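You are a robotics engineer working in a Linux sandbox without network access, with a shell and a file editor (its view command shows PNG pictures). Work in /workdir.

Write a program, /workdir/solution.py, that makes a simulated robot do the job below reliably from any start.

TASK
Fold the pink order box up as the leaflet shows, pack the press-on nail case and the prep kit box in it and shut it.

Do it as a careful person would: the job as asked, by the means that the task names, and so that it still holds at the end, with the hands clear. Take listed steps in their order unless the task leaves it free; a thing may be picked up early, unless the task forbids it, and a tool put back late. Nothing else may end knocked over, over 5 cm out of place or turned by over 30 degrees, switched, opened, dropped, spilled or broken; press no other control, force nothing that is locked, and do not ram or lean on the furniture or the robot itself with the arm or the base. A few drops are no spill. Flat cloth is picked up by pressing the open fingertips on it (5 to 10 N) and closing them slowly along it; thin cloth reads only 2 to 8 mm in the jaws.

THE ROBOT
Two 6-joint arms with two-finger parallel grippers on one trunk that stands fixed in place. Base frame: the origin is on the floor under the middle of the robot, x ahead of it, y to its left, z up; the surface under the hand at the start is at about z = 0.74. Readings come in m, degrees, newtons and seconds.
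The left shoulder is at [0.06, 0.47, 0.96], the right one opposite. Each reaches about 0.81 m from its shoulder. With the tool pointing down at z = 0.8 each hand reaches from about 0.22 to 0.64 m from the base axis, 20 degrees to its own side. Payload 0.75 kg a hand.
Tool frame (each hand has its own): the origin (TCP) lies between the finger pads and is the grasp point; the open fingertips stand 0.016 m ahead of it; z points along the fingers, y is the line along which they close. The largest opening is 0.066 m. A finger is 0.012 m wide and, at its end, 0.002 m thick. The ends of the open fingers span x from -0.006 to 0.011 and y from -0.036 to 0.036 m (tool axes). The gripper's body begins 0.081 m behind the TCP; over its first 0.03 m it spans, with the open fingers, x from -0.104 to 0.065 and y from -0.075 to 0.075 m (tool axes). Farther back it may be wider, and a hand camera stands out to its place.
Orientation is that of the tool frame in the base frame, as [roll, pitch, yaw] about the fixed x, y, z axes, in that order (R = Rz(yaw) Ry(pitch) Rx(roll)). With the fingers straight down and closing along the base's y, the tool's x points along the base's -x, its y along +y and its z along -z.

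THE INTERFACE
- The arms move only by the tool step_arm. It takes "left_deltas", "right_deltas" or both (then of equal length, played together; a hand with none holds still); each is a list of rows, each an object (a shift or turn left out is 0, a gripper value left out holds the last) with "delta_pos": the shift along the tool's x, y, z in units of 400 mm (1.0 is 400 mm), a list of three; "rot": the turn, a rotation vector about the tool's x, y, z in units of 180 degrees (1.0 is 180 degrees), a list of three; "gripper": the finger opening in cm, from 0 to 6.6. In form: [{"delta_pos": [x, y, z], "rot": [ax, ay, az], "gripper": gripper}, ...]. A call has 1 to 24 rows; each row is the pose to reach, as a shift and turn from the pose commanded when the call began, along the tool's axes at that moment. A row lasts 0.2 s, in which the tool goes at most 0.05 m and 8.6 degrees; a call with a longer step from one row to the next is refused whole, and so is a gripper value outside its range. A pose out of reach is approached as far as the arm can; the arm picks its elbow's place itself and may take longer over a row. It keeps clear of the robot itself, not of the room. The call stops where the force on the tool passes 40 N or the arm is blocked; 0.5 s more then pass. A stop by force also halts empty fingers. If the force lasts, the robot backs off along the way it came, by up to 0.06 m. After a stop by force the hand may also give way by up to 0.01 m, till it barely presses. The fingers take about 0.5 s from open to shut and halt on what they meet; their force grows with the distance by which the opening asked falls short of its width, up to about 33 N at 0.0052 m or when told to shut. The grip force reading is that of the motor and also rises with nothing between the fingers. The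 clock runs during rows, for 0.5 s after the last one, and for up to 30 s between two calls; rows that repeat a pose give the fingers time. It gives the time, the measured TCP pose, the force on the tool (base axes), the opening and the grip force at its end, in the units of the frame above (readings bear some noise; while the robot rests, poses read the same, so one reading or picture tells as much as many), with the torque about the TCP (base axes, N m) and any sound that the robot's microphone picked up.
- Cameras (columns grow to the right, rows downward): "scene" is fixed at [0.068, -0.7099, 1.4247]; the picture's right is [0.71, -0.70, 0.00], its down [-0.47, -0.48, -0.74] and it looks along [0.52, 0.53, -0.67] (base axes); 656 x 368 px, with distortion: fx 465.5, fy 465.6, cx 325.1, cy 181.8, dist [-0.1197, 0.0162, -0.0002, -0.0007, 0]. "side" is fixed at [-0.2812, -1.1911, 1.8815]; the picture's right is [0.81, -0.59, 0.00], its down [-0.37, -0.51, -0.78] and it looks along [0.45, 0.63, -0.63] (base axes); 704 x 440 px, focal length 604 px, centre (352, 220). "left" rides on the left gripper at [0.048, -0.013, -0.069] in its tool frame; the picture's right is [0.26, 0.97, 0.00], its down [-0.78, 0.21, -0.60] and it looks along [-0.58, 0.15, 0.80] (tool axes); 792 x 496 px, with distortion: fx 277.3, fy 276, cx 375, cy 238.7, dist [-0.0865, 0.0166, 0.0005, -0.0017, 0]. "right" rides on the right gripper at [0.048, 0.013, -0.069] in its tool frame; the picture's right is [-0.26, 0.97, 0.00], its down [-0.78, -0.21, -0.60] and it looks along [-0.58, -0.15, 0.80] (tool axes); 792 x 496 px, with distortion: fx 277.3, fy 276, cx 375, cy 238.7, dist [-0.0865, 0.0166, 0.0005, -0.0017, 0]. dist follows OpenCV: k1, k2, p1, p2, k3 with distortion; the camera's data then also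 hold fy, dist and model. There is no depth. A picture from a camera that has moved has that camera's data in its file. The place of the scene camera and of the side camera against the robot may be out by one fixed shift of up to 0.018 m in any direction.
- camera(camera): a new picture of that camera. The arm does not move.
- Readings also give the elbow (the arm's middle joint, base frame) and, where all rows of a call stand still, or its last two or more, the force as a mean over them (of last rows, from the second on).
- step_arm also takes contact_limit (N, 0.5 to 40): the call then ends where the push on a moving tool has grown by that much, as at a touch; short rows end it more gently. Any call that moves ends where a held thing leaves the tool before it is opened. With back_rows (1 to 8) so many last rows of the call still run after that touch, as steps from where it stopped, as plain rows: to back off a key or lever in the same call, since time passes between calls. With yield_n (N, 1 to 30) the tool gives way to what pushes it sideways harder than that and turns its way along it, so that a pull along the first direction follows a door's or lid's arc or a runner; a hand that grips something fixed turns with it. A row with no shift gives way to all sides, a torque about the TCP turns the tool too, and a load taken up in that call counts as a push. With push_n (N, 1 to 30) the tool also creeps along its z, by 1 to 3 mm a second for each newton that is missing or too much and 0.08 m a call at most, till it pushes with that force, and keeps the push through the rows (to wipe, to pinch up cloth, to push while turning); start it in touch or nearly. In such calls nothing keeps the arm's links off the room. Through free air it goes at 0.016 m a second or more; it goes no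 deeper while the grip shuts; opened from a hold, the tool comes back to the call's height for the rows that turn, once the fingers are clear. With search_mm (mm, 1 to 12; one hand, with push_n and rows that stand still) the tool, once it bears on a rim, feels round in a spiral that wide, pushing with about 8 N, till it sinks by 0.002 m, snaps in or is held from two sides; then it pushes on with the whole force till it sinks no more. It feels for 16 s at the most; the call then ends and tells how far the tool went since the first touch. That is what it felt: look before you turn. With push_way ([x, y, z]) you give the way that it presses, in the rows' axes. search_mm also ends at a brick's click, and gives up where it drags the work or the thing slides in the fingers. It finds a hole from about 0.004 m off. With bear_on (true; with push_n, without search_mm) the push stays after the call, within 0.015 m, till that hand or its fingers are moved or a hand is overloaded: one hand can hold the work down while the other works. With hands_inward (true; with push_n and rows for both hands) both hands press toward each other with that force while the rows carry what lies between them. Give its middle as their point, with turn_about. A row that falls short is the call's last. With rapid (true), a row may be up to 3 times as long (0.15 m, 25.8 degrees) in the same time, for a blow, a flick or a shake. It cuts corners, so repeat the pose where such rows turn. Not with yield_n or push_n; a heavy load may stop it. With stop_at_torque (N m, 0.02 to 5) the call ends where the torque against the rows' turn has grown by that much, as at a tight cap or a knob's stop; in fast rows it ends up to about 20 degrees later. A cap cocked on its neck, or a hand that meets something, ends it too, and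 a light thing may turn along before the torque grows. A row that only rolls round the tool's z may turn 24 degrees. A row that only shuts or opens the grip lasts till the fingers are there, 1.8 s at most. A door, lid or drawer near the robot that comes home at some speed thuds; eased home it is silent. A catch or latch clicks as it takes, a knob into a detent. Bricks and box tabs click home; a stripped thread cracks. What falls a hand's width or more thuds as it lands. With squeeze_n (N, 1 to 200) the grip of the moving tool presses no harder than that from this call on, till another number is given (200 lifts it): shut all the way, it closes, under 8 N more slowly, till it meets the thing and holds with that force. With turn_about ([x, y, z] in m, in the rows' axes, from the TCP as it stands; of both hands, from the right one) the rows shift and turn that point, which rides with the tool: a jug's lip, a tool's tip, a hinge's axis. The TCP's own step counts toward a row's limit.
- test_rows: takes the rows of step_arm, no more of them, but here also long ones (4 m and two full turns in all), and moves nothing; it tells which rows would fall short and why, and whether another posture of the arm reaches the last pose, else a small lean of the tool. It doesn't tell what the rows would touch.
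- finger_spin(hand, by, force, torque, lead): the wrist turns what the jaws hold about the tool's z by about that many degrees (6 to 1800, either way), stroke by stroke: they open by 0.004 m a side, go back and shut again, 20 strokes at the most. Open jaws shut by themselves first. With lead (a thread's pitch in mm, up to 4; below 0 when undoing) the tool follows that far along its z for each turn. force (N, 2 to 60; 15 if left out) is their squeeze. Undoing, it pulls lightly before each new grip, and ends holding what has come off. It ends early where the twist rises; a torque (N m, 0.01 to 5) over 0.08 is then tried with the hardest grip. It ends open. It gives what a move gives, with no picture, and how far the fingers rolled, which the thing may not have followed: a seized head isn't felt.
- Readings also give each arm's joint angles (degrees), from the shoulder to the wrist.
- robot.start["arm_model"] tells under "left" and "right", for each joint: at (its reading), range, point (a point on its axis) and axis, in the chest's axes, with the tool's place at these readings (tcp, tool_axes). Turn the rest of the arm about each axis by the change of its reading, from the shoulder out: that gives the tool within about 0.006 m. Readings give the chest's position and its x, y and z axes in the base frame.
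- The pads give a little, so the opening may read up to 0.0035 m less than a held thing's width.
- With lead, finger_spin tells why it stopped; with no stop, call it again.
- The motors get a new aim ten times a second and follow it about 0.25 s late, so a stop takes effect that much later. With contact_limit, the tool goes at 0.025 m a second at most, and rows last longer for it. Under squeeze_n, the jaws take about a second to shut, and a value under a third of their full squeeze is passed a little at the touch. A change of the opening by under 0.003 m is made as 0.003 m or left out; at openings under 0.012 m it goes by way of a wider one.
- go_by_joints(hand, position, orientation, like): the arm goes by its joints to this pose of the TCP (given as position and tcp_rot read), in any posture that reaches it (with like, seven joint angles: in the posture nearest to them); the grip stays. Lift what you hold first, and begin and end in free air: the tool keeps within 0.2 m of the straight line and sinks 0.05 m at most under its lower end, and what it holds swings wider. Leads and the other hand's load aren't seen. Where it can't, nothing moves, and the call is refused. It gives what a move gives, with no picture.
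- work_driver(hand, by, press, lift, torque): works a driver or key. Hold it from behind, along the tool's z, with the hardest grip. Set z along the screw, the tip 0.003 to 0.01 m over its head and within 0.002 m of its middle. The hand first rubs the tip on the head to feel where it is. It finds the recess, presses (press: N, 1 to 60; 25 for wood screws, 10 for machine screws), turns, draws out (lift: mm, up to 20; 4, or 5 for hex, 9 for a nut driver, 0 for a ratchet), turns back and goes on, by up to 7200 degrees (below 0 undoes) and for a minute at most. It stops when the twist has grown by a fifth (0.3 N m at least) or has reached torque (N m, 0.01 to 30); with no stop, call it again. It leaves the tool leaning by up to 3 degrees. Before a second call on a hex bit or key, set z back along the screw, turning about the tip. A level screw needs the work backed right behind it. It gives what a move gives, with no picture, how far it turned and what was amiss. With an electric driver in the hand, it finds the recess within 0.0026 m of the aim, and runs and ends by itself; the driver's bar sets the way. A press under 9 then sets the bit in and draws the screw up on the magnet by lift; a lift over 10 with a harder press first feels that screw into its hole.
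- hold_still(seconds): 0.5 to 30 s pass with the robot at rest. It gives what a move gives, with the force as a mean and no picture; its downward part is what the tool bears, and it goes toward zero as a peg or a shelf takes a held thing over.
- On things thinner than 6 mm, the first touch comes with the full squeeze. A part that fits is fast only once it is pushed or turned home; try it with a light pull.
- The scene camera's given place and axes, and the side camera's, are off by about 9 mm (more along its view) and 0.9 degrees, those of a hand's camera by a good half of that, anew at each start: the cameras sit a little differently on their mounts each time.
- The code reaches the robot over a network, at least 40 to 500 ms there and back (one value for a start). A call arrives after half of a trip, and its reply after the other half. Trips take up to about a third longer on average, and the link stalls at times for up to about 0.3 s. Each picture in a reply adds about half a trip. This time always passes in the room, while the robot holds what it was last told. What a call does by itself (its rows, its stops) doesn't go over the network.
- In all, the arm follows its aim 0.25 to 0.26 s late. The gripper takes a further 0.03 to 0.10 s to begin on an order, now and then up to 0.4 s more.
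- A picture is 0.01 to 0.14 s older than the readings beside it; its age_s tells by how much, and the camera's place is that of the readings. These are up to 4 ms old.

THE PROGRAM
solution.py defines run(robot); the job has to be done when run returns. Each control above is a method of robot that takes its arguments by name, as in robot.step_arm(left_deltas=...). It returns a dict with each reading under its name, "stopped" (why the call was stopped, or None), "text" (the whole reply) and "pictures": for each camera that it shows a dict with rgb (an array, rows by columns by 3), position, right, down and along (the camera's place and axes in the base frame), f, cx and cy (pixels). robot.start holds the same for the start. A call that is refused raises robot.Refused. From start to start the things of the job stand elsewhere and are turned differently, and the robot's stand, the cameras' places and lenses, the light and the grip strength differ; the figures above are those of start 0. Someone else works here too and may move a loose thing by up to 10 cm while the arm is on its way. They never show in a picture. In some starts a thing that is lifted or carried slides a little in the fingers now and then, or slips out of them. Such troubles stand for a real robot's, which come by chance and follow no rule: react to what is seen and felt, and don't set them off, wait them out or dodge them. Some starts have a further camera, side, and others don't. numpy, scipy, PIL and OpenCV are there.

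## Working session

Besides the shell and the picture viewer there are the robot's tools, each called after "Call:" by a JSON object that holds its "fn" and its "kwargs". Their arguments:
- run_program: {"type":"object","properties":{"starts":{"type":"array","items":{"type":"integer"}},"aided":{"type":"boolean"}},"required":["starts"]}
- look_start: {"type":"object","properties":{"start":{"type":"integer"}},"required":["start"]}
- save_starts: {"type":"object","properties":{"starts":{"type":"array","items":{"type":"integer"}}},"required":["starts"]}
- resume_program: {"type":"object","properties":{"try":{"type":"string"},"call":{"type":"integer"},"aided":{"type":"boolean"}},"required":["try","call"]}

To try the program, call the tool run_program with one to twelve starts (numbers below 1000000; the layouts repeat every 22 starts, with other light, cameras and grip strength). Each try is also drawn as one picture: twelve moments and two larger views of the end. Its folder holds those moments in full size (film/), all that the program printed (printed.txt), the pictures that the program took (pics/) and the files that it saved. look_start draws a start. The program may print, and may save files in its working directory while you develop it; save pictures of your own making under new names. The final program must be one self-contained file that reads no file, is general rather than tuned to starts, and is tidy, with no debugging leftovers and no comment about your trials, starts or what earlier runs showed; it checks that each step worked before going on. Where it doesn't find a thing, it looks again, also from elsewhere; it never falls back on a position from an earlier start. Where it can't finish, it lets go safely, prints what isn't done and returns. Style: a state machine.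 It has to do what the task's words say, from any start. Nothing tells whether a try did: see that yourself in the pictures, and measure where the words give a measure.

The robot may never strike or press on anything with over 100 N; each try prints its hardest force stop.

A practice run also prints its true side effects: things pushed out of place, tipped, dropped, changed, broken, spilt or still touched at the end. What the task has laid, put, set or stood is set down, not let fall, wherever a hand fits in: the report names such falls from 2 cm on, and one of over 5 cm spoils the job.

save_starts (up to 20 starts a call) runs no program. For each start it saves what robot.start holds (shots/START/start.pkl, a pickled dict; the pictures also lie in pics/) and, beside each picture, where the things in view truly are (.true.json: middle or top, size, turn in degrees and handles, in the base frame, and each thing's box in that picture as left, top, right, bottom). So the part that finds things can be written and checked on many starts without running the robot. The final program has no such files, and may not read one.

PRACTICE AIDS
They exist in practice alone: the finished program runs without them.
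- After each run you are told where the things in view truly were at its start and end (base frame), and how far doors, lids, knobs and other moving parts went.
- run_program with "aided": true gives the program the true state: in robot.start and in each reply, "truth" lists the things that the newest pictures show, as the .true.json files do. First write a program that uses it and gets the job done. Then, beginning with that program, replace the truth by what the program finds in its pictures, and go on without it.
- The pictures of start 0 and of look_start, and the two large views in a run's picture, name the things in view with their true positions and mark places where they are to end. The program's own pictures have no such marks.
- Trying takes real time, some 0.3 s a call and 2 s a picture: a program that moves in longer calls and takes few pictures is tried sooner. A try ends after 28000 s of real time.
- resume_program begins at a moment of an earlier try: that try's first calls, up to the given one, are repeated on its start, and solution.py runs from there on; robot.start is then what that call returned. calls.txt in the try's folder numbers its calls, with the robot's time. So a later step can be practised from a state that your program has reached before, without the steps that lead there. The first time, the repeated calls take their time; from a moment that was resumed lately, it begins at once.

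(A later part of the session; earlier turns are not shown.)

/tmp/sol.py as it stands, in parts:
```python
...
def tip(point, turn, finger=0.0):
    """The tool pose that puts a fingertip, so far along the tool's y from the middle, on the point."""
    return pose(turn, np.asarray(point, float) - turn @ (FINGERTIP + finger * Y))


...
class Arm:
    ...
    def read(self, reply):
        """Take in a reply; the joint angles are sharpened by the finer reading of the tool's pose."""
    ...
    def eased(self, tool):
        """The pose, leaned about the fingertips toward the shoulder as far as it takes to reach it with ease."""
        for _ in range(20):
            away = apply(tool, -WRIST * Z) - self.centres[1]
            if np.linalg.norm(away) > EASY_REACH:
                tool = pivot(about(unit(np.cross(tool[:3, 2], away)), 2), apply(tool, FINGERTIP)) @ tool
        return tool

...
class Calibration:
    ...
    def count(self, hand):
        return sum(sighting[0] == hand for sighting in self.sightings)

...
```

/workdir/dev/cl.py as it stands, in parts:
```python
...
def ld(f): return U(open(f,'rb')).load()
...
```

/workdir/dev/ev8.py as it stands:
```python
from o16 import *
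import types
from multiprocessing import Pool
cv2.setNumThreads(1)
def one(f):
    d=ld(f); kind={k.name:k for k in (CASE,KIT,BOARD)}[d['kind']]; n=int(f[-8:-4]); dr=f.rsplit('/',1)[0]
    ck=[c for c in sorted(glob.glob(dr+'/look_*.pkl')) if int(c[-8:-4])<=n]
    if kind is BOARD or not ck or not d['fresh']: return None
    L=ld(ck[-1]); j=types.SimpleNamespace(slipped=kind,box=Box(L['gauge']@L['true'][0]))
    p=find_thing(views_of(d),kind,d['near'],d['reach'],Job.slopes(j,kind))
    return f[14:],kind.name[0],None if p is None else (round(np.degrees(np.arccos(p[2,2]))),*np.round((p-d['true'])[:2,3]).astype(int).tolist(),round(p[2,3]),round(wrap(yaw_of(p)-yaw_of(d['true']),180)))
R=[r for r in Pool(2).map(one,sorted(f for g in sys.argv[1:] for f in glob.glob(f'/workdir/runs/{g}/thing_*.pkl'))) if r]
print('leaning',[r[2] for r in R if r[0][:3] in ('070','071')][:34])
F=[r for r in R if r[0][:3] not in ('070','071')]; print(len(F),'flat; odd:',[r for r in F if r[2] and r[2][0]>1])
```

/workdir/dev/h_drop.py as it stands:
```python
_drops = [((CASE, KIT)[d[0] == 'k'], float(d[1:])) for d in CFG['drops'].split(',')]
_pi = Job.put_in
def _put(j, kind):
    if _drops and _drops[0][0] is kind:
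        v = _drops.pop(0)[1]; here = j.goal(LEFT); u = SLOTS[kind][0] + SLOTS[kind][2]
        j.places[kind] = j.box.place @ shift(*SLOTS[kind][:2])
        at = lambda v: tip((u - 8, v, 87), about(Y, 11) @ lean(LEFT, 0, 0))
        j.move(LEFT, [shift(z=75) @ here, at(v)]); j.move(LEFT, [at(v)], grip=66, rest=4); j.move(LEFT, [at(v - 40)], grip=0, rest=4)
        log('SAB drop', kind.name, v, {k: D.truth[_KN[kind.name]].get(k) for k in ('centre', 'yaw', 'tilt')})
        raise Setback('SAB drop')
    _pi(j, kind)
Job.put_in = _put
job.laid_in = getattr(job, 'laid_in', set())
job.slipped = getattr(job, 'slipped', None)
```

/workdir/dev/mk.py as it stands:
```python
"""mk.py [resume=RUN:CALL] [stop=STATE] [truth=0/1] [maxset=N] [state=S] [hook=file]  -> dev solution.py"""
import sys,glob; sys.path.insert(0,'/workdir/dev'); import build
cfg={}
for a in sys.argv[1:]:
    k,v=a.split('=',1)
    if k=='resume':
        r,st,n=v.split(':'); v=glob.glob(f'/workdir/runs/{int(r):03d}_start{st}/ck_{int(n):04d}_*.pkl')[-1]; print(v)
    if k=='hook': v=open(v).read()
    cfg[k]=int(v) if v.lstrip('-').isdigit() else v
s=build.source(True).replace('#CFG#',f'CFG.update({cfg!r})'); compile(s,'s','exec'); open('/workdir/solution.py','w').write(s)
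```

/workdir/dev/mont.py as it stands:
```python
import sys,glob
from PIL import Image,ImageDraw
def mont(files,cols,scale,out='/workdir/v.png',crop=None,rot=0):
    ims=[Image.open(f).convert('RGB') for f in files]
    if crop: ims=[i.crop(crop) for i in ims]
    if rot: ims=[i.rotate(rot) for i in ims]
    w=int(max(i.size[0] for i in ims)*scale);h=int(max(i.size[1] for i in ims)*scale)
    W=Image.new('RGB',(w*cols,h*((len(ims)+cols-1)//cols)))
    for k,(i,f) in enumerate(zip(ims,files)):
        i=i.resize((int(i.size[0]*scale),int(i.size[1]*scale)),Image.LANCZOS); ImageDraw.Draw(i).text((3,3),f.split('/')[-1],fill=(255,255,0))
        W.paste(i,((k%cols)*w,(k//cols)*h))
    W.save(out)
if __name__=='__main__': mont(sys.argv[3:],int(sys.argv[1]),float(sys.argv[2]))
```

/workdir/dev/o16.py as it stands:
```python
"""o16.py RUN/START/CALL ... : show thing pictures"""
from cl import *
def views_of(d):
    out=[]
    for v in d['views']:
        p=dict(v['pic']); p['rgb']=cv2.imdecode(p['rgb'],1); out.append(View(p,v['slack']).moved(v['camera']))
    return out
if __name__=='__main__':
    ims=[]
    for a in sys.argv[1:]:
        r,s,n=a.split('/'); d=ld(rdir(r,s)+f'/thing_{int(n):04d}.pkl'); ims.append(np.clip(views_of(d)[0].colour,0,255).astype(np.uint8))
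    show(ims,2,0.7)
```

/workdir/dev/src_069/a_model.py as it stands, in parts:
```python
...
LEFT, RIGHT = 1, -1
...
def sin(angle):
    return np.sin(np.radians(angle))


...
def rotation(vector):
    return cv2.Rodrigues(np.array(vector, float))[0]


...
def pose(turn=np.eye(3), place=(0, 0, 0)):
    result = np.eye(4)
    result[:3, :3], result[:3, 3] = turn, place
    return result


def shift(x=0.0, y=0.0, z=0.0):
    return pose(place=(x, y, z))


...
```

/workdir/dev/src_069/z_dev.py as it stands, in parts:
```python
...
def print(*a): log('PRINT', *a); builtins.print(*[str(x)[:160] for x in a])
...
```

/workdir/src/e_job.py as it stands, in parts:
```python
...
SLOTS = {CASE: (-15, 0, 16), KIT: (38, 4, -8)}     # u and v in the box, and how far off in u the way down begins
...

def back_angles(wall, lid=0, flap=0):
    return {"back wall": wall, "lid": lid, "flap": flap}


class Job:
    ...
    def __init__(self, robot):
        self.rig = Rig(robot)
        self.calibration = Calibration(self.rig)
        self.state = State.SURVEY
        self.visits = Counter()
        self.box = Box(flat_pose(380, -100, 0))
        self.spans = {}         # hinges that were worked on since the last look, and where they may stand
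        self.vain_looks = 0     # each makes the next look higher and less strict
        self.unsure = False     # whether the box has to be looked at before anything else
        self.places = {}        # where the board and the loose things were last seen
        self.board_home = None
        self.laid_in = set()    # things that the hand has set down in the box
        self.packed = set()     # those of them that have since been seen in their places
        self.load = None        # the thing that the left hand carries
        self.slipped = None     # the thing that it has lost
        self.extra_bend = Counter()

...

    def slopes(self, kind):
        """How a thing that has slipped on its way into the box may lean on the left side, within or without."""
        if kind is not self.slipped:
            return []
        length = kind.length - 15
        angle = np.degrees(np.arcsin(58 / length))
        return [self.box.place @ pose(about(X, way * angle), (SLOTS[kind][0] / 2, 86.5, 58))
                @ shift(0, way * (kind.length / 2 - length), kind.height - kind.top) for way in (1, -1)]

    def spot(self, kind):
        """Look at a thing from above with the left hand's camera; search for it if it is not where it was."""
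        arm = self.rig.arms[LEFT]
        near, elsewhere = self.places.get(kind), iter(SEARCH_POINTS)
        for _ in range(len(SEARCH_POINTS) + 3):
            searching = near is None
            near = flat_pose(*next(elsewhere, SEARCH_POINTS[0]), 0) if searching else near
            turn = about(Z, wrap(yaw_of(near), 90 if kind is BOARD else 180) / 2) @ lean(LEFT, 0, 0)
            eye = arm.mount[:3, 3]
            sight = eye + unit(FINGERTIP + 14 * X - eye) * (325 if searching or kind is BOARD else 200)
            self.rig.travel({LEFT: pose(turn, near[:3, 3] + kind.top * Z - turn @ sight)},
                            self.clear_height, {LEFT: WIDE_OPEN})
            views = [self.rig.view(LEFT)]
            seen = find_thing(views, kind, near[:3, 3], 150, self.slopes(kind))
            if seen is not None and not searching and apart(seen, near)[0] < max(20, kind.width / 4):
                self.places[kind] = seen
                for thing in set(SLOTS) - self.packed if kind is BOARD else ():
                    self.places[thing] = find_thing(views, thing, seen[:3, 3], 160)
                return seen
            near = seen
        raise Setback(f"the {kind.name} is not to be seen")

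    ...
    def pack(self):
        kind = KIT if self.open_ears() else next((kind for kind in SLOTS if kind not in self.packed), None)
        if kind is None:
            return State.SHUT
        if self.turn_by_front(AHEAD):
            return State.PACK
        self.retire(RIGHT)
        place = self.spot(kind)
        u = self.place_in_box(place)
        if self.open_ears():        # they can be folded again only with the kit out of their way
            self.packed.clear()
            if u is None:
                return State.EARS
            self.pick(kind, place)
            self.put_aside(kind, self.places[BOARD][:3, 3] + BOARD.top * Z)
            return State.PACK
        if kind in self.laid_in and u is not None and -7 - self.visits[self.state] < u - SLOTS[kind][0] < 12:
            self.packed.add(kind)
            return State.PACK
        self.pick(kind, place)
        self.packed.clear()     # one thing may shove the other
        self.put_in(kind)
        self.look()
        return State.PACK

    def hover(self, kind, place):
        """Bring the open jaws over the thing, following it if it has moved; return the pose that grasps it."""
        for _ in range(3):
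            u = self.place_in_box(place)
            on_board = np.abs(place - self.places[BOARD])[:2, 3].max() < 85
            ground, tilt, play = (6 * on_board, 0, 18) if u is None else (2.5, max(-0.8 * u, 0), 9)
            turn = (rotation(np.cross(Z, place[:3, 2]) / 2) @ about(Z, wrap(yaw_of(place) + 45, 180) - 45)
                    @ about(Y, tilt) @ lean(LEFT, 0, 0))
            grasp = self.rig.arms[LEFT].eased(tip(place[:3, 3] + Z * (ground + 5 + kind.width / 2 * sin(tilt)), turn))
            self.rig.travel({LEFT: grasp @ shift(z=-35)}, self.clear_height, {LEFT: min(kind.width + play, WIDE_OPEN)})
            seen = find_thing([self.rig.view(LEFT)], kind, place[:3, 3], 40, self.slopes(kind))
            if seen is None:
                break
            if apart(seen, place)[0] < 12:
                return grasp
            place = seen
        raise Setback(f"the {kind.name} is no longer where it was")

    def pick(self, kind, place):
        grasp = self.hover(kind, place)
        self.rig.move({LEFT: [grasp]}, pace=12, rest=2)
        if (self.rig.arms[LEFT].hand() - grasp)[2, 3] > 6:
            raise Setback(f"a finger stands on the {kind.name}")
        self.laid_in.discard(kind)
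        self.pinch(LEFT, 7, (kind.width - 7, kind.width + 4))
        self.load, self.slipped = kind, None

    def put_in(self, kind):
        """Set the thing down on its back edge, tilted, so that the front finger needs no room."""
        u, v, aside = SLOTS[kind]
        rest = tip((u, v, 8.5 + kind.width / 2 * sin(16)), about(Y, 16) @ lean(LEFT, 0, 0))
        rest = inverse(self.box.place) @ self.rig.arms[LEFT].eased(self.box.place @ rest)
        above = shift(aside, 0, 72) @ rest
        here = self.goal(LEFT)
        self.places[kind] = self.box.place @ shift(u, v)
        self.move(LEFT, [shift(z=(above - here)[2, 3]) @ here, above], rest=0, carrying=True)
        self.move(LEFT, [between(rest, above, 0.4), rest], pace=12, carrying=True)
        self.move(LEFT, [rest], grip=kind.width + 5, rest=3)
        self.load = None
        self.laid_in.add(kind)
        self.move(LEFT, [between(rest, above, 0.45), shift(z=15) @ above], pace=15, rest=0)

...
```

```bash
cd /workdir/dev; python3 ev9.py '072*' | cut -c1-170 | head -20; python3 - <<'EOF'
from o16 import *
ims=[]
for n in (343,345,351,357):
    d=ld(f'/workdir/runs/072_start318/thing_{n:04d}.pkl'); print(d.keys()); break
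EOF
python3 mont.py 2 0.8 ../runs/072_start318/pics/393_left.png ../runs/072_start318/pics/395_left.png ../runs/072_start318/pics/401_left.png ../runs/072_start318/pics/407_left.png
```

```text
072_start318/thing_0300.pkl n 150 [(0.67, [11, 45], -8, 14), (0.82, [-1, 9], -2, 7), (0.46, [-14, -52], -17, 21)]
072_start318/thing_0302.pkl n 150 [(0.58, [0, -43], -8, 37), (0.81, [-1, 7], -1, 5), (0.33, [35, -76], -18, 37)]
072_start318/thing_0304.pkl n 40 [(0.68, [-4, -5], 5, 3), (0.84, [0, 9], -1, 7), (0.43, [1, -54], 6, 17)]
072_start318/thing_0343.pkl p 150 [(0.67, [-4, 65], -20, 14), (0.73, [6, 20], -1, 21), (0.6, [3, -57], -25, 5)]
072_start318/thing_0345.pkl p 150 [(0.55, [8, -34], -34, 18), (0.72, [3, 55], -1, 43), (0.49, [8, -41], -36, 15)]
072_start318/thing_0347.pkl p 150 [(0.51, [-20, -105], -74, 19), (0.57, [1, 58], 2, 45), (0.39, [-12, -49], -83, 18)]
072_start318/thing_0349.pkl p 150 [(0.18, [-77, -169], 88, 104), (0.58, [14, -1], 10, 13), (0.31, [5, -41], -75, 14)]
072_start318/thing_0351.pkl p 150 [(0.62, [-110, 38], 7, 9), (0.76, [8, 43], -8, 36), (0.61, [10, -49], 12, 12)]
072_start318/thing_0353.pkl p 150 [(0.58, [17, -6], -35, 17), (0.69, [3, 45], 1, 37), (0.52, [7, -40], -38, 15)]
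072_start318/thing_0355.pkl p 150 [(0.62, [66, 34], -39, 19), (0.64, [-2, 45], 4, 37), (0.69, [-6, -55], -41, 11)]
072_start318/thing_0357.pkl p 150 [(0.52, [-31, 11], 88, 14), (0.72, [8, 51], -6, 41), (0.46, [6, -30], 11, 22)]
072_start318/thing_0359.pkl p 150 [(0.54, [8, -34], -33, 18), (0.72, [4, 56], -1, 44), (0.48, [8, -38], -25, 17)]
072_start318/thing_0368.pkl p 150 [(0.67, [-4, 65], -20, 14), (0.73, [6, 21], -2, 22), (0.6, [3, -57], -24, 5)]
072_start318/thing_0370.pkl p 150 [(0.55, [8, -33], -34, 17), (0.72, [3, 56], -1, 44), (0.49, [7, -40], -35, 16)]
072_start318/thing_0372.pkl p 150 [(0.52, [-20, -105], -71, 19), (0.57, [2, 51], 2, 41), (0.38, [-12, -49], -83, 18)]
072_start318/thing_0374.pkl p 150 [(0.19, [-79, -170], -87, 104), (0.58, [13, -1], 13, 13), (0.31, [-15, -43], -64, 22)]
072_start318/thing_0376.pkl p 150 [(0.62, [-110, 39], 7, 8), (0.76, [8, 44], -8, 37), (0.61, [8, -48], 10, 12)]
072_start318/thing_0378.pkl p 150 [(0.58, [17, -6], -34, 18), (0.7, [3, 46], 1, 38), (0.52, [7, -40], -37, 15)]
072_start318/thing_0380.pkl p 150 [(0.61, [66, 34], -39, 18), (0.65, [-2, 46], 5, 38), (0.69, [-7, -56], -40, 11)]
072_start318/thing_0382.pkl p 150 [(0.52, [-30, 10], 89, 13), (0.72, [8, 51], -6, 41), (0.46, [6, -30], 11, 22)]
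dict_keys(['views', 'kind', 'near', 'reach', 'true', 'fresh'])
```

View /workdir/v.png

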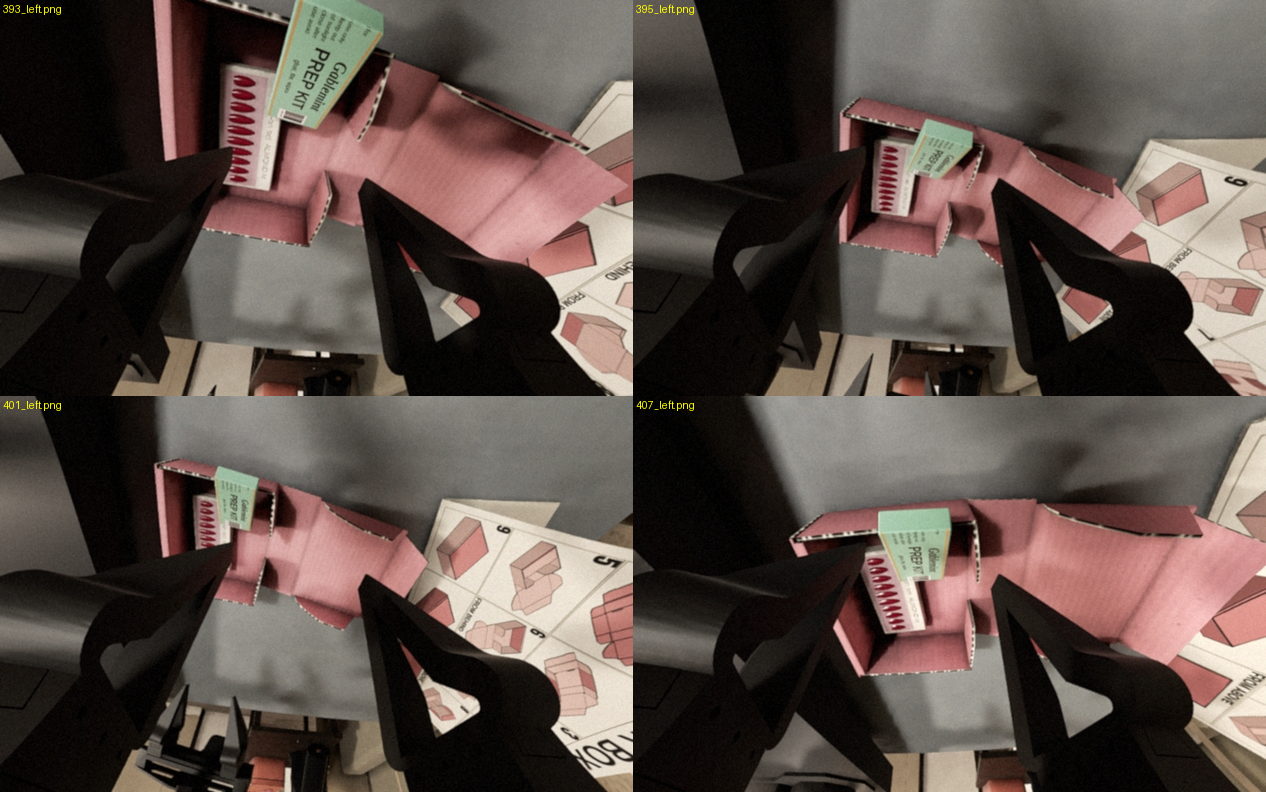

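```bash
cd /workdir; python3 - <<'EOF'
p='src/e_job.py'; s=open(p).read()
old=s[s.index('    def slopes(self, kind):'):s.index('    def spot(self, kind):')]
new='''    def slopes(self, kind):
        """A thing that has slipped may lean on the left side: from the floor, from the other thing or from outside."""
        length = kind.length - 15
        return [self.box.place @ pose(rotation(X * way * np.arcsin(rise / length)), (SLOTS[kind][0] / 2, 86.5, 58))
                @ shift(0, way * (kind.length / 2 - length), kind.height - kind.top)
                for way, rise in ((1, 58), (1, 43), (-1, 58)) if kind is self.slipped]

'''
s=s.replace(old,new); open(p,'w').write(s)
EOF
grep -n "def rotation" -A4 src/a_model.py; python3 dev/mk.py truth=0 maxset=7 resume=69:318:275 stop=SHUT hook=dev/h_drop.py drops=c120,k70; cd dev; sed -i "s/in ('070','071')\]\[:34\]/in ('072',)][:34]/; s/not in ('070','071')/not in ('070','071','072')/" ev8.py; python3 ev8.py '072*' '069*'
```

```text
50:def rotation(vector):
51-    return cv2.Rodrigues(np.array(vector, float))[0]
52-
53-
54-def rotvec(matrix):
/workdir/runs/069_start318/ck_0275_PACK.pkl
leaning [(37, 2, 6, 36, -1), (37, 2, 4, 34, -1), (37, 1, 6, 36, 1), (0, 0, 1, 0, 0), (0, 1, 2, 0, -1), (0, 2, 1, 0, -1), (0, 0, 0, 0, -1), (35, 1, 12, 44, 0), (35, 0, 18, 48, 0), None, None, (35, 3, 17, 48, 0), (35, 0, 18, 48, 0), (35, -4, 18, 48, 2), (35, 2, 18, 48, 2), (35, 0, 18, 48, 0), (35, 2, 12, 44, 0), (35, 0, 18, 48, 0), None, None, (35, 3, 17, 48, 0), (35, 0, 18, 48, 0), (35, -4, 18, 48, 2), (35, 2, 18, 48, 2), (35, 0, 18, 48, 0), (35, 1, 12, 44, 0), (35, 0, 18, 48, 0), None, None, (35, 3, 17, 48, 0), (35, 0, 18, 48, 0), (35, -4, 18, 48, 2), (35, 2, 18, 48, 2), (35, 0, 18, 48, 0)]
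94 flat; odd: []
```

Call:
{"fn": "resume_program", "kwargs": {"try": "069_start318", "call": 275, "aided": true}}

```text
start 318: the program ran to its end; ended at 1021 s after 91 calls; force stops 0; side effects: order board was pushed out of place; picture: runs/073_start318/film.png
truly, at the start (base frame, m): pink order box middle [0.344, -0.152, 0.741], turned -89.0 degrees; press-on nail case middle [0.287, 0.14, 0.754], turned -87.0 degrees; pink order box inside top [0.346, -0.152, 0.743], turned -89.0 degrees; prep kit box middle [0.361, 0.14, 0.754], turned -95.0 degrees; order board middle [0.325, 0.14, 0.743], turned -90.0 degrees; pink order box right side middle [0.346, -0.267, 0.741], turned to -0.0 degrees (shut 90.0, open 0.0); pink order box left side middle [0.342, -0.037, 0.741], turned to -0.0 degrees (shut 90.0, open 0.0); pink order box back wall middle [0.439, -0.151, 0.741], turned to -0.0 degrees (shut 90.0, open 0.0); pink order box right back ear middle [0.438, -0.266, 0.741], turned to 0.0 degrees (shut 90.0, open 0.0); pink order box left front ear middle [0.25, -0.039, 0.741], turned to -0.0 degrees (shut 90.0, open 0.0); pink order box front wall middle [0.249, -0.154, 0.741], turned to -0.0 degrees (shut 90.0, open 0.0); pink order box left back ear middle [0.435, -0.036, 0.741], turned to 0.0 degrees (shut 90.0, open 0.0); pink order box right front ear middle [0.253, -0.269, 0.741], turned to -0.0 degrees (shut 90.0, open 0.0); pink order box wall top middle [0.217, -0.154, 0.741], turned to -0.0 degrees (shut 90.0, open 0.0); pink order box lid middle [0.529, -0.149, 0.741], turned to -0.0 degrees (shut 90.0, open 0.0); pink order box right lid wing middle [0.534, -0.252, 0.741], turned to 0.0 degrees (shut 90.0, open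 0.0)
truly, at the end (base frame, m): pink order box middle [0.319, -0.009, 0.741], turned -90.0 degrees; press-on nail case middle [0.301, -0.004, 0.751], turned -87.0 degrees; pink order box inside top [0.321, -0.009, 0.743], turned -90.0 degrees; prep kit box middle [0.353, -0.026, 0.751], turned -90.0 degrees; pink order box left back ear middle [0.386, 0.047, 0.77], turned to 84.5 degrees (shut 90.0, open 0.0); pink order box wall top middle [0.256, -0.009, 0.799], turned to 89.6 degrees (shut 90.0, open 0.0); pink order box left side middle [0.32, 0.077, 0.77], turned to 90.2 degrees (shut 90.0, open 0.0); pink order box inner wall middle [0.26, -0.009, 0.77], turned to 89.6 degrees (shut 90.0, open 0.0); pink order box right back ear middle [0.383, -0.067, 0.77], turned to 87.3 degrees (shut 90.0, open 0.0); pink order box front wall middle [0.252, -0.009, 0.77], turned to 89.5 degrees (shut 90.0, open 0.0); pink order box left front ear middle [0.256, 0.048, 0.77], turned to 89.6 degrees (shut 90.0, open 0.0); pink order box back wall middle [0.414, -0.01, 0.748], turned to 13.5 degrees (shut 90.0, open 0.0); pink order box right side middle [0.319, -0.096, 0.77], turned to 90.0 degrees (shut 90.0, open 0.0); pink order box left lid wing middle [0.5, 0.069, 0.79], turned to 94.7 degrees (shut 90.0, open 0.0); pink order box lid middle [0.501, -0.011, 0.769], turned to -0.2 degrees (shut 90.0, open 0.0); pink order box right lid wing middle [0.499, -0.091, 0.79], turned to 95.4 degrees (shut 90.0, open 0.0)
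truly, parts that move: pink order box right side turns from 90 (shut) to 0 (open) degrees: -0 at the start, -0 to 90 on the way, 90 at the end; pink order box left side turns from 90 (shut) to 0 (open) degrees: -0 at the start, -0 to 90.2 on the way, 90.2 at the end; pink order box back wall turns from 90 (shut) to 0 (open) degrees: -0 at the start, -0 to 13.5 on the way, 13.5 at the end; pink order box right back ear turns from 90 (shut) to 0 (open) degrees: 0 at the start, 0 to 87.4 on the way, 87.3 at the end; pink order box left front ear turns from 90 (shut) to 0 (open) degrees: -0 at the start, -0 to 89.6 on the way, 89.6 at the end; pink order box front wall turns from 90 (shut) to 0 (open) degrees: -0 at the start, -0 to 89.5 on the way, 89.5 at the end; pink order box left back ear turns from 90 (shut) to 0 (open) degrees: 0 at the start, 0 to 84.5 on the way, 84.5 at the end; pink order box right front ear turns from 90 (shut) to 0 (open) degrees: -0 at the start, -0 to -0 on the way, -0 at the end
Setback while trying to pack the nail case and the prep kit box: SAB drop
Setback while trying to pack the nail case and the prep kit box: SAB drop
```

```bash
cd /workdir; cut -c1-170 runs/073_start318/log.txt | grep -v STEP | head -50
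```

```text
[280 824] FIND nail case (285.8 341.5 3.0) true (283.7 342.4 3.8)
[282 826] FIND nail case (285.8 341.5 3.0) true (283.7 342.4 3.8)
[287 839] SAB drop nail case 120.0 {'centre': [0.309, 0.114, 0.78], 'yaw': -90.0, 'tilt': 38}
[287 839] PRINT Setback while trying to pack the nail case and the prep kit box: SAB drop
[287 839] SETBACK at  true (316.0 -10.0 0.0) fw=90 wt=90 iw=90 bw=14 f=52 ls=90 rs=90 lfe=90 rfe=90 lbe=84 rbe=87 lw=95 rw=96
[296 857] LOOK true (317.6 -4.1 0.8) fw=90 wt=90 iw=90 bw=14 f=52 ls=90 rs=90 lfe=90 rfe=90 lbe=84 rbe=87 lw=95 rw=96 | err (0.5 -0.6 -0.3) fw+4 sup 385/662 0.3s 
[300 870] FIND nail case None true (308.8 123.8 0.8)
[302 874] FIND nail case (309.6 116.2 0.5) true (308.8 123.8 0.8)
[304 878] FIND nail case (310.6 116.2 0.5) true (308.8 123.8 0.8)
[306 882] FIND nail case (310.6 116.2 0.5) true (308.8 123.8 0.8)
[317 907] LOOK true (317.6 -4.1 0.8) fw=90 wt=90 iw=90 bw=14 f=52 ls=90 rs=90 lfe=90 rfe=90 lbe=84 rbe=87 lw=95 rw=96 | err (0.3 -1.0 -0.3) fw+4 sup 417/673 0.3s 
[321 921] FIND nail case (303.9 0.2 3.0) true (303.5 0.7 2.8)
[323 925] FIND prep kit box (358.9 344.4 175.0) true (357.7 342.5 -4.2)
[325 927] FIND prep kit box (359.8 343.3 175.0) true (357.7 342.5 -4.2)
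[330 940] SAB drop prep kit box 70.0 {'centre': [0.341, 0.053, 0.791], 'yaw': -99.0, 'tilt': 38}
[330 940] PRINT Setback while trying to pack the nail case and the prep kit box: SAB drop
[330 940] SETBACK at  true (316.0 -10.0 0.0) fw=90 wt=90 iw=90 bw=14 f=52 ls=90 rs=90 lfe=90 rfe=90 lbe=84 rbe=87 lw=95 rw=96
[339 958] LOOK true (317.6 -4.1 0.8) fw=90 wt=90 iw=90 bw=14 f=52 ls=90 rs=90 lfe=90 rfe=90 lbe=84 rbe=87 lw=95 rw=96 | err (0.7 -1.1 -0.3) fw+4 sup 396/646 0.2s 
[343 971] FIND nail case (303.9 0.2 3.0) true (303.5 0.7 2.8)
[345 974] FIND prep kit box (342.7 70.9 173.9) true (341.7 59.2 -8.2)
[347 977] FIND prep kit box (341.2 74.4 173.9) true (341.7 59.2 -8.2)
[349 980] FIND prep kit box (343.1 73.3 173.9) true (341.7 59.2 -8.2)
[360 1006] LOOK true (320.5 -3.1 0.8) fw=90 wt=90 iw=90 bw=14 f=52 ls=90 rs=90 lfe=90 rfe=90 lbe=84 rbe=87 lw=95 rw=95 | err (0.9 -1.7 -0.5)  sup 405/666 0.2s 
[364 1019] FIND nail case (303.7 1.7 3.0) true (302.5 1.7 3.8)
[366 1021] FIND prep kit box (354.3 -16.0 -179.0) true (354.8 -19.6 0.8)
[366 1021] STOP
[366 1021] END (319.0 -9.0 0.0) fw=90 wt=90 iw=90 bw=14 f=52 ls=90 rs=90 lfe=90 rfe=90 lbe=84 rbe=87 lw=95 rw=95 real 164
```

```bash
cd /workdir; python3 dev/mk.py truth=0 maxset=9 resume=69:318:275 stop=SHUT hook=dev/h_drop.py drops=c95,c200,k105,k200
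```

```text
/workdir/runs/069_start318/ck_0275_PACK.pkl
```

Call:
{"fn": "resume_program", "kwargs": {"try": "069_start318", "call": 275, "aided": true}}

```text
start 318: the program ran to its end; ended at 1168 s after 160 calls; force stops 0; side effects: order board was pushed out of place; picture: runs/074_start318/film.png
truly, at the start (base frame, m): pink order box middle [0.344, -0.152, 0.741], turned -89.0 degrees; press-on nail case middle [0.287, 0.14, 0.754], turned -87.0 degrees; pink order box inside top [0.346, -0.152, 0.743], turned -89.0 degrees; prep kit box middle [0.361, 0.14, 0.754], turned -95.0 degrees; order board middle [0.325, 0.14, 0.743], turned -90.0 degrees; pink order box right side middle [0.346, -0.267, 0.741], turned to -0.0 degrees (shut 90.0, open 0.0); pink order box left side middle [0.342, -0.037, 0.741], turned to -0.0 degrees (shut 90.0, open 0.0); pink order box back wall middle [0.439, -0.151, 0.741], turned to -0.0 degrees (shut 90.0, open 0.0); pink order box right back ear middle [0.438, -0.266, 0.741], turned to 0.0 degrees (shut 90.0, open 0.0); pink order box left front ear middle [0.25, -0.039, 0.741], turned to -0.0 degrees (shut 90.0, open 0.0); pink order box front wall middle [0.249, -0.154, 0.741], turned to -0.0 degrees (shut 90.0, open 0.0); pink order box left back ear middle [0.435, -0.036, 0.741], turned to 0.0 degrees (shut 90.0, open 0.0); pink order box right front ear middle [0.253, -0.269, 0.741], turned to -0.0 degrees (shut 90.0, open 0.0); pink order box wall top middle [0.217, -0.154, 0.741], turned to -0.0 degrees (shut 90.0, open 0.0); pink order box lid middle [0.529, -0.149, 0.741], turned to -0.0 degrees (shut 90.0, open 0.0); pink order box right lid wing middle [0.534, -0.252, 0.741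], turned to 0.0 degrees (shut 90.0, open 0.0)
truly, at the end (base frame, m): pink order box middle [0.319, -0.023, 0.741], turned -89.0 degrees; press-on nail case middle [0.302, -0.009, 0.751], turned -88.0 degrees; pink order box inside top [0.32, -0.023, 0.743], turned -89.0 degrees; prep kit box middle [0.355, -0.025, 0.751], turned -88.0 degrees; pink order box left back ear middle [0.384, 0.035, 0.77], turned to 84.5 degrees (shut 90.0, open 0.0); pink order box wall top middle [0.255, -0.024, 0.799], turned to 89.6 degrees (shut 90.0, open 0.0); pink order box left side middle [0.317, 0.064, 0.77], turned to 90.0 degrees (shut 90.0, open 0.0); pink order box inner wall middle [0.259, -0.024, 0.77], turned to 89.7 degrees (shut 90.0, open 0.0); pink order box right back ear middle [0.384, -0.079, 0.77], turned to 87.3 degrees (shut 90.0, open 0.0); pink order box left front ear middle [0.254, 0.033, 0.77], turned to 89.6 degrees (shut 90.0, open 0.0); pink order box front wall middle [0.252, -0.024, 0.77], turned to 89.5 degrees (shut 90.0, open 0.0); pink order box back wall middle [0.413, -0.021, 0.748], turned to 13.5 degrees (shut 90.0, open 0.0); pink order box right side middle [0.32, -0.109, 0.77], turned to 90.0 degrees (shut 90.0, open 0.0); pink order box left lid wing middle [0.497, 0.06, 0.79], turned to 94.7 degrees (shut 90.0, open 0.0); pink order box lid middle [0.501, -0.02, 0.769], turned to -0.2 degrees (shut 90.0, open 0.0); pink order box right lid wing middle [0.5, -0.1, 0.79], turned to 95.4 degrees (shut 90.0, open 0.0)
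truly, parts that move: pink order box right side turns from 90 (shut) to 0 (open) degrees: -0 at the start, -0 to 90 on the way, 90 at the end; pink order box left side turns from 90 (shut) to 0 (open) degrees: -0 at the start, -0 to 90 on the way, 90 at the end; pink order box back wall turns from 90 (shut) to 0 (open) degrees: -0 at the start, -0 to 13.5 on the way, 13.5 at the end; pink order box right back ear turns from 90 (shut) to 0 (open) degrees: 0 at the start, 0 to 87.4 on the way, 87.3 at the end; pink order box left front ear turns from 90 (shut) to 0 (open) degrees: -0 at the start, -0 to 89.6 on the way, 89.6 at the end; pink order box front wall turns from 90 (shut) to 0 (open) degrees: -0 at the start, -0 to 89.5 on the way, 89.5 at the end; pink order box left back ear turns from 90 (shut) to 0 (open) degrees: 0 at the start, 0 to 84.5 on the way, 84.5 at the end; pink order box right front ear turns from 90 (shut) to 0 (open) degrees: -0 at the start, -0 to -0 on the way, -0 at the end
Setback while trying to pack the nail case and the prep kit box: SAB drop
Setback while trying to pack the nail case and the prep kit box: SAB drop
Setback while trying to pack the nail case and the prep kit box: stopped in row 11 (left hand): the held thing left the tool; the commanded pose is now the meas
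Setback while trying to pack the nail case and the prep kit box: SAB drop
Setback while trying to pack the nail case and the prep kit box: SAB drop
```

```bash
cd /workdir; cut -c1-150 runs/074_start318/log.txt | grep -v -e STEP -e SETBACK -e LOOK | head -50
```

```text
[280 824] FIND nail case (285.8 341.5 3.0) true (283.7 342.4 3.8)
[282 826] FIND nail case (285.8 341.5 3.0) true (283.7 342.4 3.8)
[287 839] SAB drop nail case 95.0 {'centre': [0.309, 0.103, 0.785], 'yaw': -90.0, 'tilt': 45}
[287 839] PRINT Setback while trying to pack the nail case and the prep kit box: SAB drop
[300 871] FIND nail case None true (309.0 108.8 0.8)
[302 875] FIND nail case (310.3 104.2 0.2) true (309.0 108.8 0.8)
[304 878] FIND nail case (310.7 104.2 1.8) true (309.0 108.8 0.8)
[306 882] FIND nail case (310.3 103.4 0.2) true (309.0 108.8 0.8)
[311 893] SAB drop nail case 200.0 {'centre': [0.309, 0.185, 0.748], 'yaw': -81.0, 'tilt': 0}
[311 893] PRINT Setback while trying to pack the nail case and the prep kit box: SAB drop
[324 924] FIND nail case None true (307.8 190.8 9.8)
[326 928] FIND nail case (310.3 191.8 10.0) true (307.8 190.8 9.8)
[328 931] FIND nail case (309.2 192.6 10.0) true (307.8 190.8 9.8)
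[330 934] FIND nail case (310.2 192.8 10.0) true (307.8 190.8 9.8)
[333 943] ODD pack1646/put_in1685 {'stopped': 'stopped in row 11 (left hand): the held thing left the tool; the commanded pose is now the measured one
[333 943] PRINT Setback while trying to pack the nail case and the prep kit box: stopped in row 11 (left hand): the held thing left the tool; the comm
[345 974] FIND nail case None true (306.9 114.7 0.8)
[347 978] FIND nail case (308.7 108.3 0.3) true (306.9 114.7 0.8)
[349 981] FIND nail case (308.7 108.3 0.3) true (306.9 114.7 0.8)
[351 985] FIND nail case (308.7 108.3 0.3) true (306.9 114.7 0.8)
[366 1024] FIND nail case (304.7 -2.0 3.0) true (303.5 -2.3 2.8)
[368 1028] FIND prep kit box (358.9 344.4 174.0) true (357.7 342.5 -4.2)
[370 1031] FIND prep kit box (359.7 342.8 175.0) true (357.7 342.5 -4.2)
[375 1044] SAB drop prep kit box 105.0 {'centre': [0.336, 0.087, 0.781], 'yaw': -89.0, 'tilt': 55}
[375 1044] PRINT Setback while trying to pack the nail case and the prep kit box: SAB drop
[388 1074] FIND nail case (304.7 -2.0 3.0) true (303.5 -2.3 2.8)
[390 1077] FIND prep kit box None true (336.2 93.2 1.8)
[392 1081] FIND prep kit box (337.3 83.5 1.5) true (336.2 93.2 1.8)
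[394 1084] FIND prep kit box (336.4 81.6 1.5) true (336.2 93.2 1.8)
[396 1088] FIND prep kit box (337.3 84.1 -178.5) true (336.2 93.2 1.8)
[401 1100] SAB drop prep kit box 200.0 {'centre': [0.335, 0.18, 0.748], 'yaw': -72.0, 'tilt': 0}
[401 1100] PRINT Setback while trying to pack the nail case and the prep kit box: SAB drop
[410 1112] FIND nail case (304.7 -2.0 3.0) true (303.6 -3.3 2.8)
[412 1115] FIND prep kit box None true (333.9 186.1 18.8)
[414 1119] FIND prep kit box (336.0 189.9 19.0) true (333.9 186.1 18.8)
[416 1122] FIND prep kit box (334.2 190.4 19.0) true (333.9 186.1 18.8)
[418 1125] FIND prep kit box (334.7 189.0 -161.0) true (333.9 186.1 18.8)
[433 1165] FIND nail case (304.7 -2.0 3.0) true (303.6 -3.3 2.8)
[435 1168] FIND prep kit box (356.9 -16.0 -177.0) true (356.8 -18.6 2.8)
[435 1168] STOP
[435 1168] END (319.0 -23.0 1.0) fw=90 wt=90 iw=90 bw=14 f=52 ls=90 rs=90 lfe=90 rfe=90 lbe=84 rbe=87 lw=95 rw=95 real 308
```

```bash
cd /workdir; python3 dev/mk.py truth=0 maxset=9 resume=69:318:275 stop=SHUT hook=dev/h_drop.py drops=c35,c0,k45,k4
```

```text
/workdir/runs/069_start318/ck_0275_PACK.pkl
```

Call:
{"fn": "resume_program", "kwargs": {"try": "069_start318", "call": 275, "aided": true}}

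```text
start 318: the program ran to its end; ended at 1231 s after 176 calls; force stops 0; side effects: order board was pushed out of place; order nails is still touched; order kit was dropped, not set down; order nails was dropped, not set down; press-on nail case was let fall 8 cm into its place; prep kit box was let fall 7 cm into its place; picture: runs/075_start318/film.png
truly, at the start (base frame, m): pink order box middle [0.344, -0.152, 0.741], turned -89.0 degrees; press-on nail case middle [0.287, 0.14, 0.754], turned -87.0 degrees; pink order box inside top [0.346, -0.152, 0.743], turned -89.0 degrees; prep kit box middle [0.361, 0.14, 0.754], turned -95.0 degrees; order board middle [0.325, 0.14, 0.743], turned -90.0 degrees; pink order box right side middle [0.346, -0.267, 0.741], turned to -0.0 degrees (shut 90.0, open 0.0); pink order box left side middle [0.342, -0.037, 0.741], turned to -0.0 degrees (shut 90.0, open 0.0); pink order box back wall middle [0.439, -0.151, 0.741], turned to -0.0 degrees (shut 90.0, open 0.0); pink order box right back ear middle [0.438, -0.266, 0.741], turned to 0.0 degrees (shut 90.0, open 0.0); pink order box left front ear middle [0.25, -0.039, 0.741], turned to -0.0 degrees (shut 90.0, open 0.0); pink order box front wall middle [0.249, -0.154, 0.741], turned to -0.0 degrees (shut 90.0, open 0.0); pink order box left back ear middle [0.435, -0.036, 0.741], turned to 0.0 degrees (shut 90.0, open 0.0); pink order box right front ear middle [0.253, -0.269, 0.741], turned to -0.0 degrees (shut 90.0, open 0.0); pink order box wall top middle [0.217, -0.154, 0.741], turned to -0.0 degrees (shut 90.0, open 0.0); pink order box lid middle [0.529, -0.149, 0.741], turned to -0.0 degrees (shut 90.0, open 0.0); pink order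 box right lid wing middle [0.534, -0.252, 0.741], turned to 0.0 degrees (shut 90.0, open 0.0)
truly, at the end (base frame, m): pink order box middle [0.319, -0.016, 0.741], turned -90.0 degrees; press-on nail case middle [0.297, -0.021, 0.75], turned -90.0 degrees; pink order box inside top [0.321, -0.016, 0.743], turned -90.0 degrees; prep kit box middle [0.346, 0.022, 0.751], turned -89.0 degrees; pink order box left back ear middle [0.396, 0.044, 0.77], turned to 61.9 degrees (shut 90.0, open 0.0); pink order box left side middle [0.319, 0.07, 0.77], turned to 89.6 degrees (shut 90.0, open 0.0); pink order box back wall middle [0.414, -0.016, 0.744], turned to 5.2 degrees (shut 90.0, open 0.0); pink order box inner wall middle [0.259, -0.016, 0.77], turned to 89.7 degrees (shut 90.0, open 0.0); pink order box left front ear middle [0.256, 0.041, 0.77], turned to 89.6 degrees (shut 90.0, open 0.0); pink order box right back ear middle [0.384, -0.073, 0.77], turned to 87.3 degrees (shut 90.0, open 0.0); pink order box wall top middle [0.256, -0.016, 0.799], turned to 89.6 degrees (shut 90.0, open 0.0); pink order box front wall middle [0.252, -0.016, 0.77], turned to 89.5 degrees (shut 90.0, open 0.0); pink order box right side middle [0.319, -0.103, 0.77], turned to 90.0 degrees (shut 90.0, open 0.0); pink order box lid middle [0.504, -0.016, 0.751], turned to -0.9 degrees (shut 90.0, open 0.0); pink order box left lid wing middle [0.505, 0.064, 0.772], turned to 94.7 degrees (shut 90.0, open 0.0); pink order box right lid wing middle [0.505, -0.096, 0.772], turned to 95.4 degrees (shut 90.0, open 0.0)
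truly, parts that move: pink order box right side turns from 90 (shut) to 0 (open) degrees: -0 at the start, -0 to 90 on the way, 90 at the end; pink order box left side turns from 90 (shut) to 0 (open) degrees: -0 at the start, -0 to 89.8 on the way, 89.6 at the end; pink order box back wall turns from 90 (shut) to 0 (open) degrees: -0 at the start, -0 to 13.5 on the way, 5.2 at the end; pink order box right back ear turns from 90 (shut) to 0 (open) degrees: 0 at the start, 0 to 87.4 on the way, 87.3 at the end; pink order box left front ear turns from 90 (shut) to 0 (open) degrees: -0 at the start, -0 to 89.6 on the way, 89.6 at the end; pink order box front wall turns from 90 (shut) to 0 (open) degrees: -0 at the start, -0 to 89.5 on the way, 89.5 at the end; pink order box left back ear turns from 90 (shut) to 0 (open) degrees: 0 at the start, 0 to 84.5 on the way, 61.9 at the end; pink order box right front ear turns from 90 (shut) to 0 (open) degrees: -0 at the start, -0 to -0 on the way, -0 at the end
Setback while trying to pack the nail case and the prep kit box: SAB drop
Setback while trying to pack the nail case and the prep kit box: SAB drop
Setback while trying to pack the nail case and the prep kit box: SAB drop
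Setback while trying to pack the nail case and the prep kit box: a finger stands on the prep kit box
Setback while trying to pack the nail case and the prep kit box: a finger stands on the prep kit box
Setback while trying to pack the nail case and the prep kit box: a finger stands on the prep kit box
Setback while trying to pack the nail case and the prep kit box: a finger stands on the prep kit box
Setback while trying to pack the nail case and the prep kit box: a finger stands on the prep kit box
Setback while trying to pack the nail case and the prep kit box: a finger stands on the prep kit box
Setback while trying to pack the nail case and the prep kit box: a finger stands on the prep kit box
```

```bash
cd /workdir; cut -c1-150 runs/075_start318/log.txt | grep -v -e STEP -e SETBACK -e LOOK | head -60
```

```text
[280 824] FIND nail case (285.6 341.1 3.0) true (283.7 342.4 3.8)
[282 826] FIND nail case (285.6 342.1 4.0) true (283.7 342.4 3.8)
[287 839] SAB drop nail case 35.0 {'centre': [0.308, 0.028, 0.778], 'yaw': -90.0, 'tilt': 31}
[287 839] PRINT Setback while trying to pack the nail case and the prep kit box: SAB drop
[300 871] FIND nail case (312.7 41.5 1.9) true (309.0 33.8 0.8)
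[302 874] FIND nail case (311.2 41.4 0.3) true (309.0 33.8 0.8)
[304 878] FIND nail case (311.3 37.5 0.3) true (309.0 33.8 0.8)
[309 891] SAB drop nail case 0.0 {'centre': [0.311, -0.012, 0.751], 'yaw': -92.0, 'tilt': 0}
[309 891] PRINT Setback while trying to pack the nail case and the prep kit box: SAB drop
[321 921] FIND nail case (313.9 -5.6 -2.0) true (312.6 -6.2 -1.2)
[323 924] FIND nail case (313.9 -5.6 -2.0) true (312.6 -6.2 -1.2)
[338 963] FIND nail case (304.1 -5.3 0.0) true (303.6 -5.3 0.8)
[340 967] FIND prep kit box (358.9 344.4 175.0) true (357.7 342.5 -4.2)
[342 970] FIND prep kit box (359.7 342.8 175.0) true (357.7 342.5 -4.2)
[347 983] SAB drop prep kit box 45.0 {'centre': [0.347, 0.029, 0.758], 'yaw': -90.0, 'tilt': 23}
[347 983] PRINT Setback while trying to pack the nail case and the prep kit box: SAB drop
[360 1014] FIND nail case (304.1 -5.3 0.0) true (302.6 -5.3 0.8)
[362 1017] FIND prep kit box (347.2 34.4 -178.0) true (348.0 35.3 0.8)
[364 1020] FIND prep kit box (347.3 29.4 -178.0) true (348.0 35.3 0.8)
[366 1023] FIND prep kit box (347.2 34.4 -178.0) true (348.0 35.3 0.8)
[367 1025] PRINT Setback while trying to pack the nail case and the prep kit box: a finger stands on the prep kit box
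[378 1054] FIND prep kit box (348.8 29.5 -178.0) true (350.0 34.3 0.8)
[380 1057] FIND prep kit box (349.7 33.5 -178.0) true (350.0 34.3 0.8)
[381 1060] PRINT Setback while trying to pack the nail case and the prep kit box: a finger stands on the prep kit box
[392 1088] FIND prep kit box (347.3 31.9 -179.0) true (347.0 34.3 1.8)
[394 1092] FIND prep kit box (348.1 35.4 -178.0) true (347.0 34.3 1.8)
[395 1094] PRINT Setback while trying to pack the nail case and the prep kit box: a finger stands on the prep kit box
[406 1122] FIND prep kit box (348.3 31.4 -179.0) true (348.1 32.3 1.8)
[408 1126] FIND prep kit box (348.2 33.9 1.0) true (348.1 32.3 1.8)
[409 1128] PRINT Setback while trying to pack the nail case and the prep kit box: a finger stands on the prep kit box
[420 1157] FIND prep kit box (345.8 31.3 -179.0) true (346.1 32.3 1.8)
[422 1160] FIND prep kit box (345.7 33.8 1.0) true (346.1 32.3 1.8)
[423 1162] PRINT Setback while trying to pack the nail case and the prep kit box: a finger stands on the prep kit box
[434 1191] FIND prep kit box (345.9 29.8 -179.0) true (346.1 30.3 1.8)
[436 1195] FIND prep kit box (346.8 32.4 -179.0) true (346.1 30.3 1.8)
[437 1197] PRINT Setback while trying to pack the nail case and the prep kit box: a finger stands on the prep kit box
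[448 1226] FIND prep kit box (346.9 28.4 -179.0) true (347.1 29.3 1.8)
[450 1229] FIND prep kit box (346.9 30.9 1.0) true (347.1 29.3 1.8)
[451 1231] PRINT Setback while trying to pack the nail case and the prep kit box: a finger stands on the prep kit box
[451 1231] STOP
[451 1231] END (319.0 -16.0 0.0) fw=90 wt=90 iw=90 bw=5 f=52 ls=90 rs=90 lfe=90 rfe=90 lbe=62 rbe=87 lw=95 rw=95 real 346
```

```bash
cd /workdir; python3 - <<'EOF'
p='src/e_job.py'; s=open(p).read()
def rep(a,b):
    global s
    assert s.count(a)==1,(a,s.count(a)); s=s.replace(a,b)
rep('''        self.laid_in = set()    # things that the hand has set down in the box
        self.packed = set()     # those of them that have since been seen in their places
''','''        self.packed = set()     # the things that have been seen in their places in the box
''')
rep('''        if kind in self.laid_in and u is not None and -7''','''        if u is not None and lies_flat(place) and -7''')
rep('''        self.laid_in.discard(kind)
''','')
rep('''        self.laid_in.add(kind)
''','')
rep('''def back_angles(''','''def lies_flat(place):
    return place[2, 2] > 0.99


def back_angles(''')
rep('''            grasp = self.rig.arms[LEFT].eased(tip(place[:3, 3] + Z * (ground + 5 + kind.width / 2 * sin(tilt)), turn))
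''','''            point = place[:3, 3] + Z * (ground + 5 + kind.width / 2 * sin(tilt))
            if u is not None and u > 0 and lies_flat(place):        # a finger has room only between the back ears
                point += place[:3, 1] * np.clip((self.box.place - place)[:3, 3] @ place[:3, 1], -28, 28)
            grasp = self.rig.arms[LEFT].eased(tip(point, turn))
''')
open(p,'w').write(s)
EOF
sed -i '/laid_in/d' dev/h_drop.py; sed -n 95,193p src/a_model.py;  python3 dev/mk.py truth=0 maxset=9 resume=69:318:275 hook=dev/h_drop.py drops=c35,c15,k45,k25
```

```text
def offset(first, last):
    """Shift and rotation vector that lead from one pose to another."""
    return np.r_[(last - first)[:3, 3], rotvec(last[:3, :3] @ first[:3, :3].T)]


def apart(first, last):
    change = offset(first, last)
    return np.linalg.norm(change[:3]), np.degrees(np.linalg.norm(change[3:]))


# ---------------------------------------------------------------- the card

HALF_CARD = 1.25
Panel = namedtuple("Panel", "parent hinge cuts corners")


def die_cut():
    """The panels of the flat blank. A hinge runs so that a turn about it folds the panel in."""
    def mirror(line):
        return [(u, -v) for u, v in line]

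    def across(parent, u, half, cuts=(), corners=()):
        way = np.sign(u)
        return Panel(parent, [(u, way * half), (u, -way * half)],
                     list(cuts) + [mirror(cut) for cut in cuts], list(corners) + mirror(corners))

    panels = {
        "floor": Panel(None, [], [], [(u, v) for u in (-66.7, 66.7) for v in (-86.5, 86.5)]),
        "front wall": across("floor", -66.7, 86.5, [[(-66.7, 89), (-123.6, 89)]]),
        "wall top": across("front wall", -123.6, 84.5, corners=[(-130.3, 84.3)]),
        "inner wall": across("wall top", -130.3, 84.3, [[(-130.3, 84.3), (-186, 82), (-186, 65)],
                                                        [(-189, 64), (-189, 33)], [(-186, 32), (-186, 0)]]),
        "back wall": across("floor", 66.7, 86.5, [[(66.7, 87.5), (123.7, 87.5)]]),
        "lid": across("back wall", 123.7, 82, corners=[(246.9, 82)]),
        "flap": across("lid", 246.9, 76, [[(246.9, 76), (294.5, 66), (294.5, 0)]]),
    }
    ear = [(63.3, 142.3), (104, 142.3), (122.7, 132.8), (122.7, 90.5), (63.3, 90.5)]
    wing = [(134, 94), (140, 102), (158, 117.5), (184, 131), (222, 131), (238, 83)]
    left = {
        "side": ("floor", [(-63.3, 86.5), (63.3, 86.5)], [(-63.3, 144), (63.3, 144)]),
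        "front ear": ("side", [(-63.3, 90.5), (-63.3, 142.3)], [(-u, v) for u, v in ear]),
        "back ear": ("side", [(63.3, 142.3), (63.3, 90.5)], ear),
        "wing": ("lid", [(131.5, 82), (238, 82)], wing),
    }
    for name, (parent, hinge, cut) in left.items():
        prefix = parent == "side"
        panels["left " + name] = Panel("left " * prefix + parent, hinge, [cut], [])
        panels["right " + name] = Panel("right " * prefix + parent, mirror(hinge)[::-1], [mirror(cut)], [])
    return panels


PANELS = die_cut()
HINGES = [name for name in PANELS if name != "floor"]


def on_card(points):
    """Points of the flat blank, in the card's middle plane."""
    return np.c_[np.array(points, float), np.full(len(points), HALF_CARD)]


HINGE_LINES = {name: on_card(PANELS[name].hinge) for name in HINGES}


def panel_frames(angles):
    """For each panel, the motion from its place in the flat blank to its folded place."""
    frames = {"floor": np.eye(4)}
    for name in HINGES:
        frames[name] = frames[PANELS[name].parent]
        if angles.get(name):
            start, end = HINGE_LINES[name]
            frames[name] = frames[name] @ pivot(about(unit(end - start), angles[name]), start)
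    return frames


def card_point(angles, panel, u, v, inward=0.0):
    """Where a point of the flat blank lies in the box frame once the hinges stand at these angles."""
    return apply(panel_frames(angles)[panel], (u, v, HALF_CARD + inward))


class Box:
    """What is known of the box: its place in the table frame and the angle of each hinge."""

    def __init__(self, place):
        self.place = place
        self.angles = dict.fromkeys(HINGES, 0.0)

    def changed(self, angles=(), place=None):
        other = copy.deepcopy(self)
        other.angles.update(angles)
        other.place = self.place if place is None else place
        return other

    def frames(self):
        return self.place @ np.array(list(panel_frames(self.angles).values()))

    def point(self, panel, u, v):
        return card_point(self.angles, panel, u, v)
/workdir/runs/069_start318/ck_0275_PACK.pkl
```

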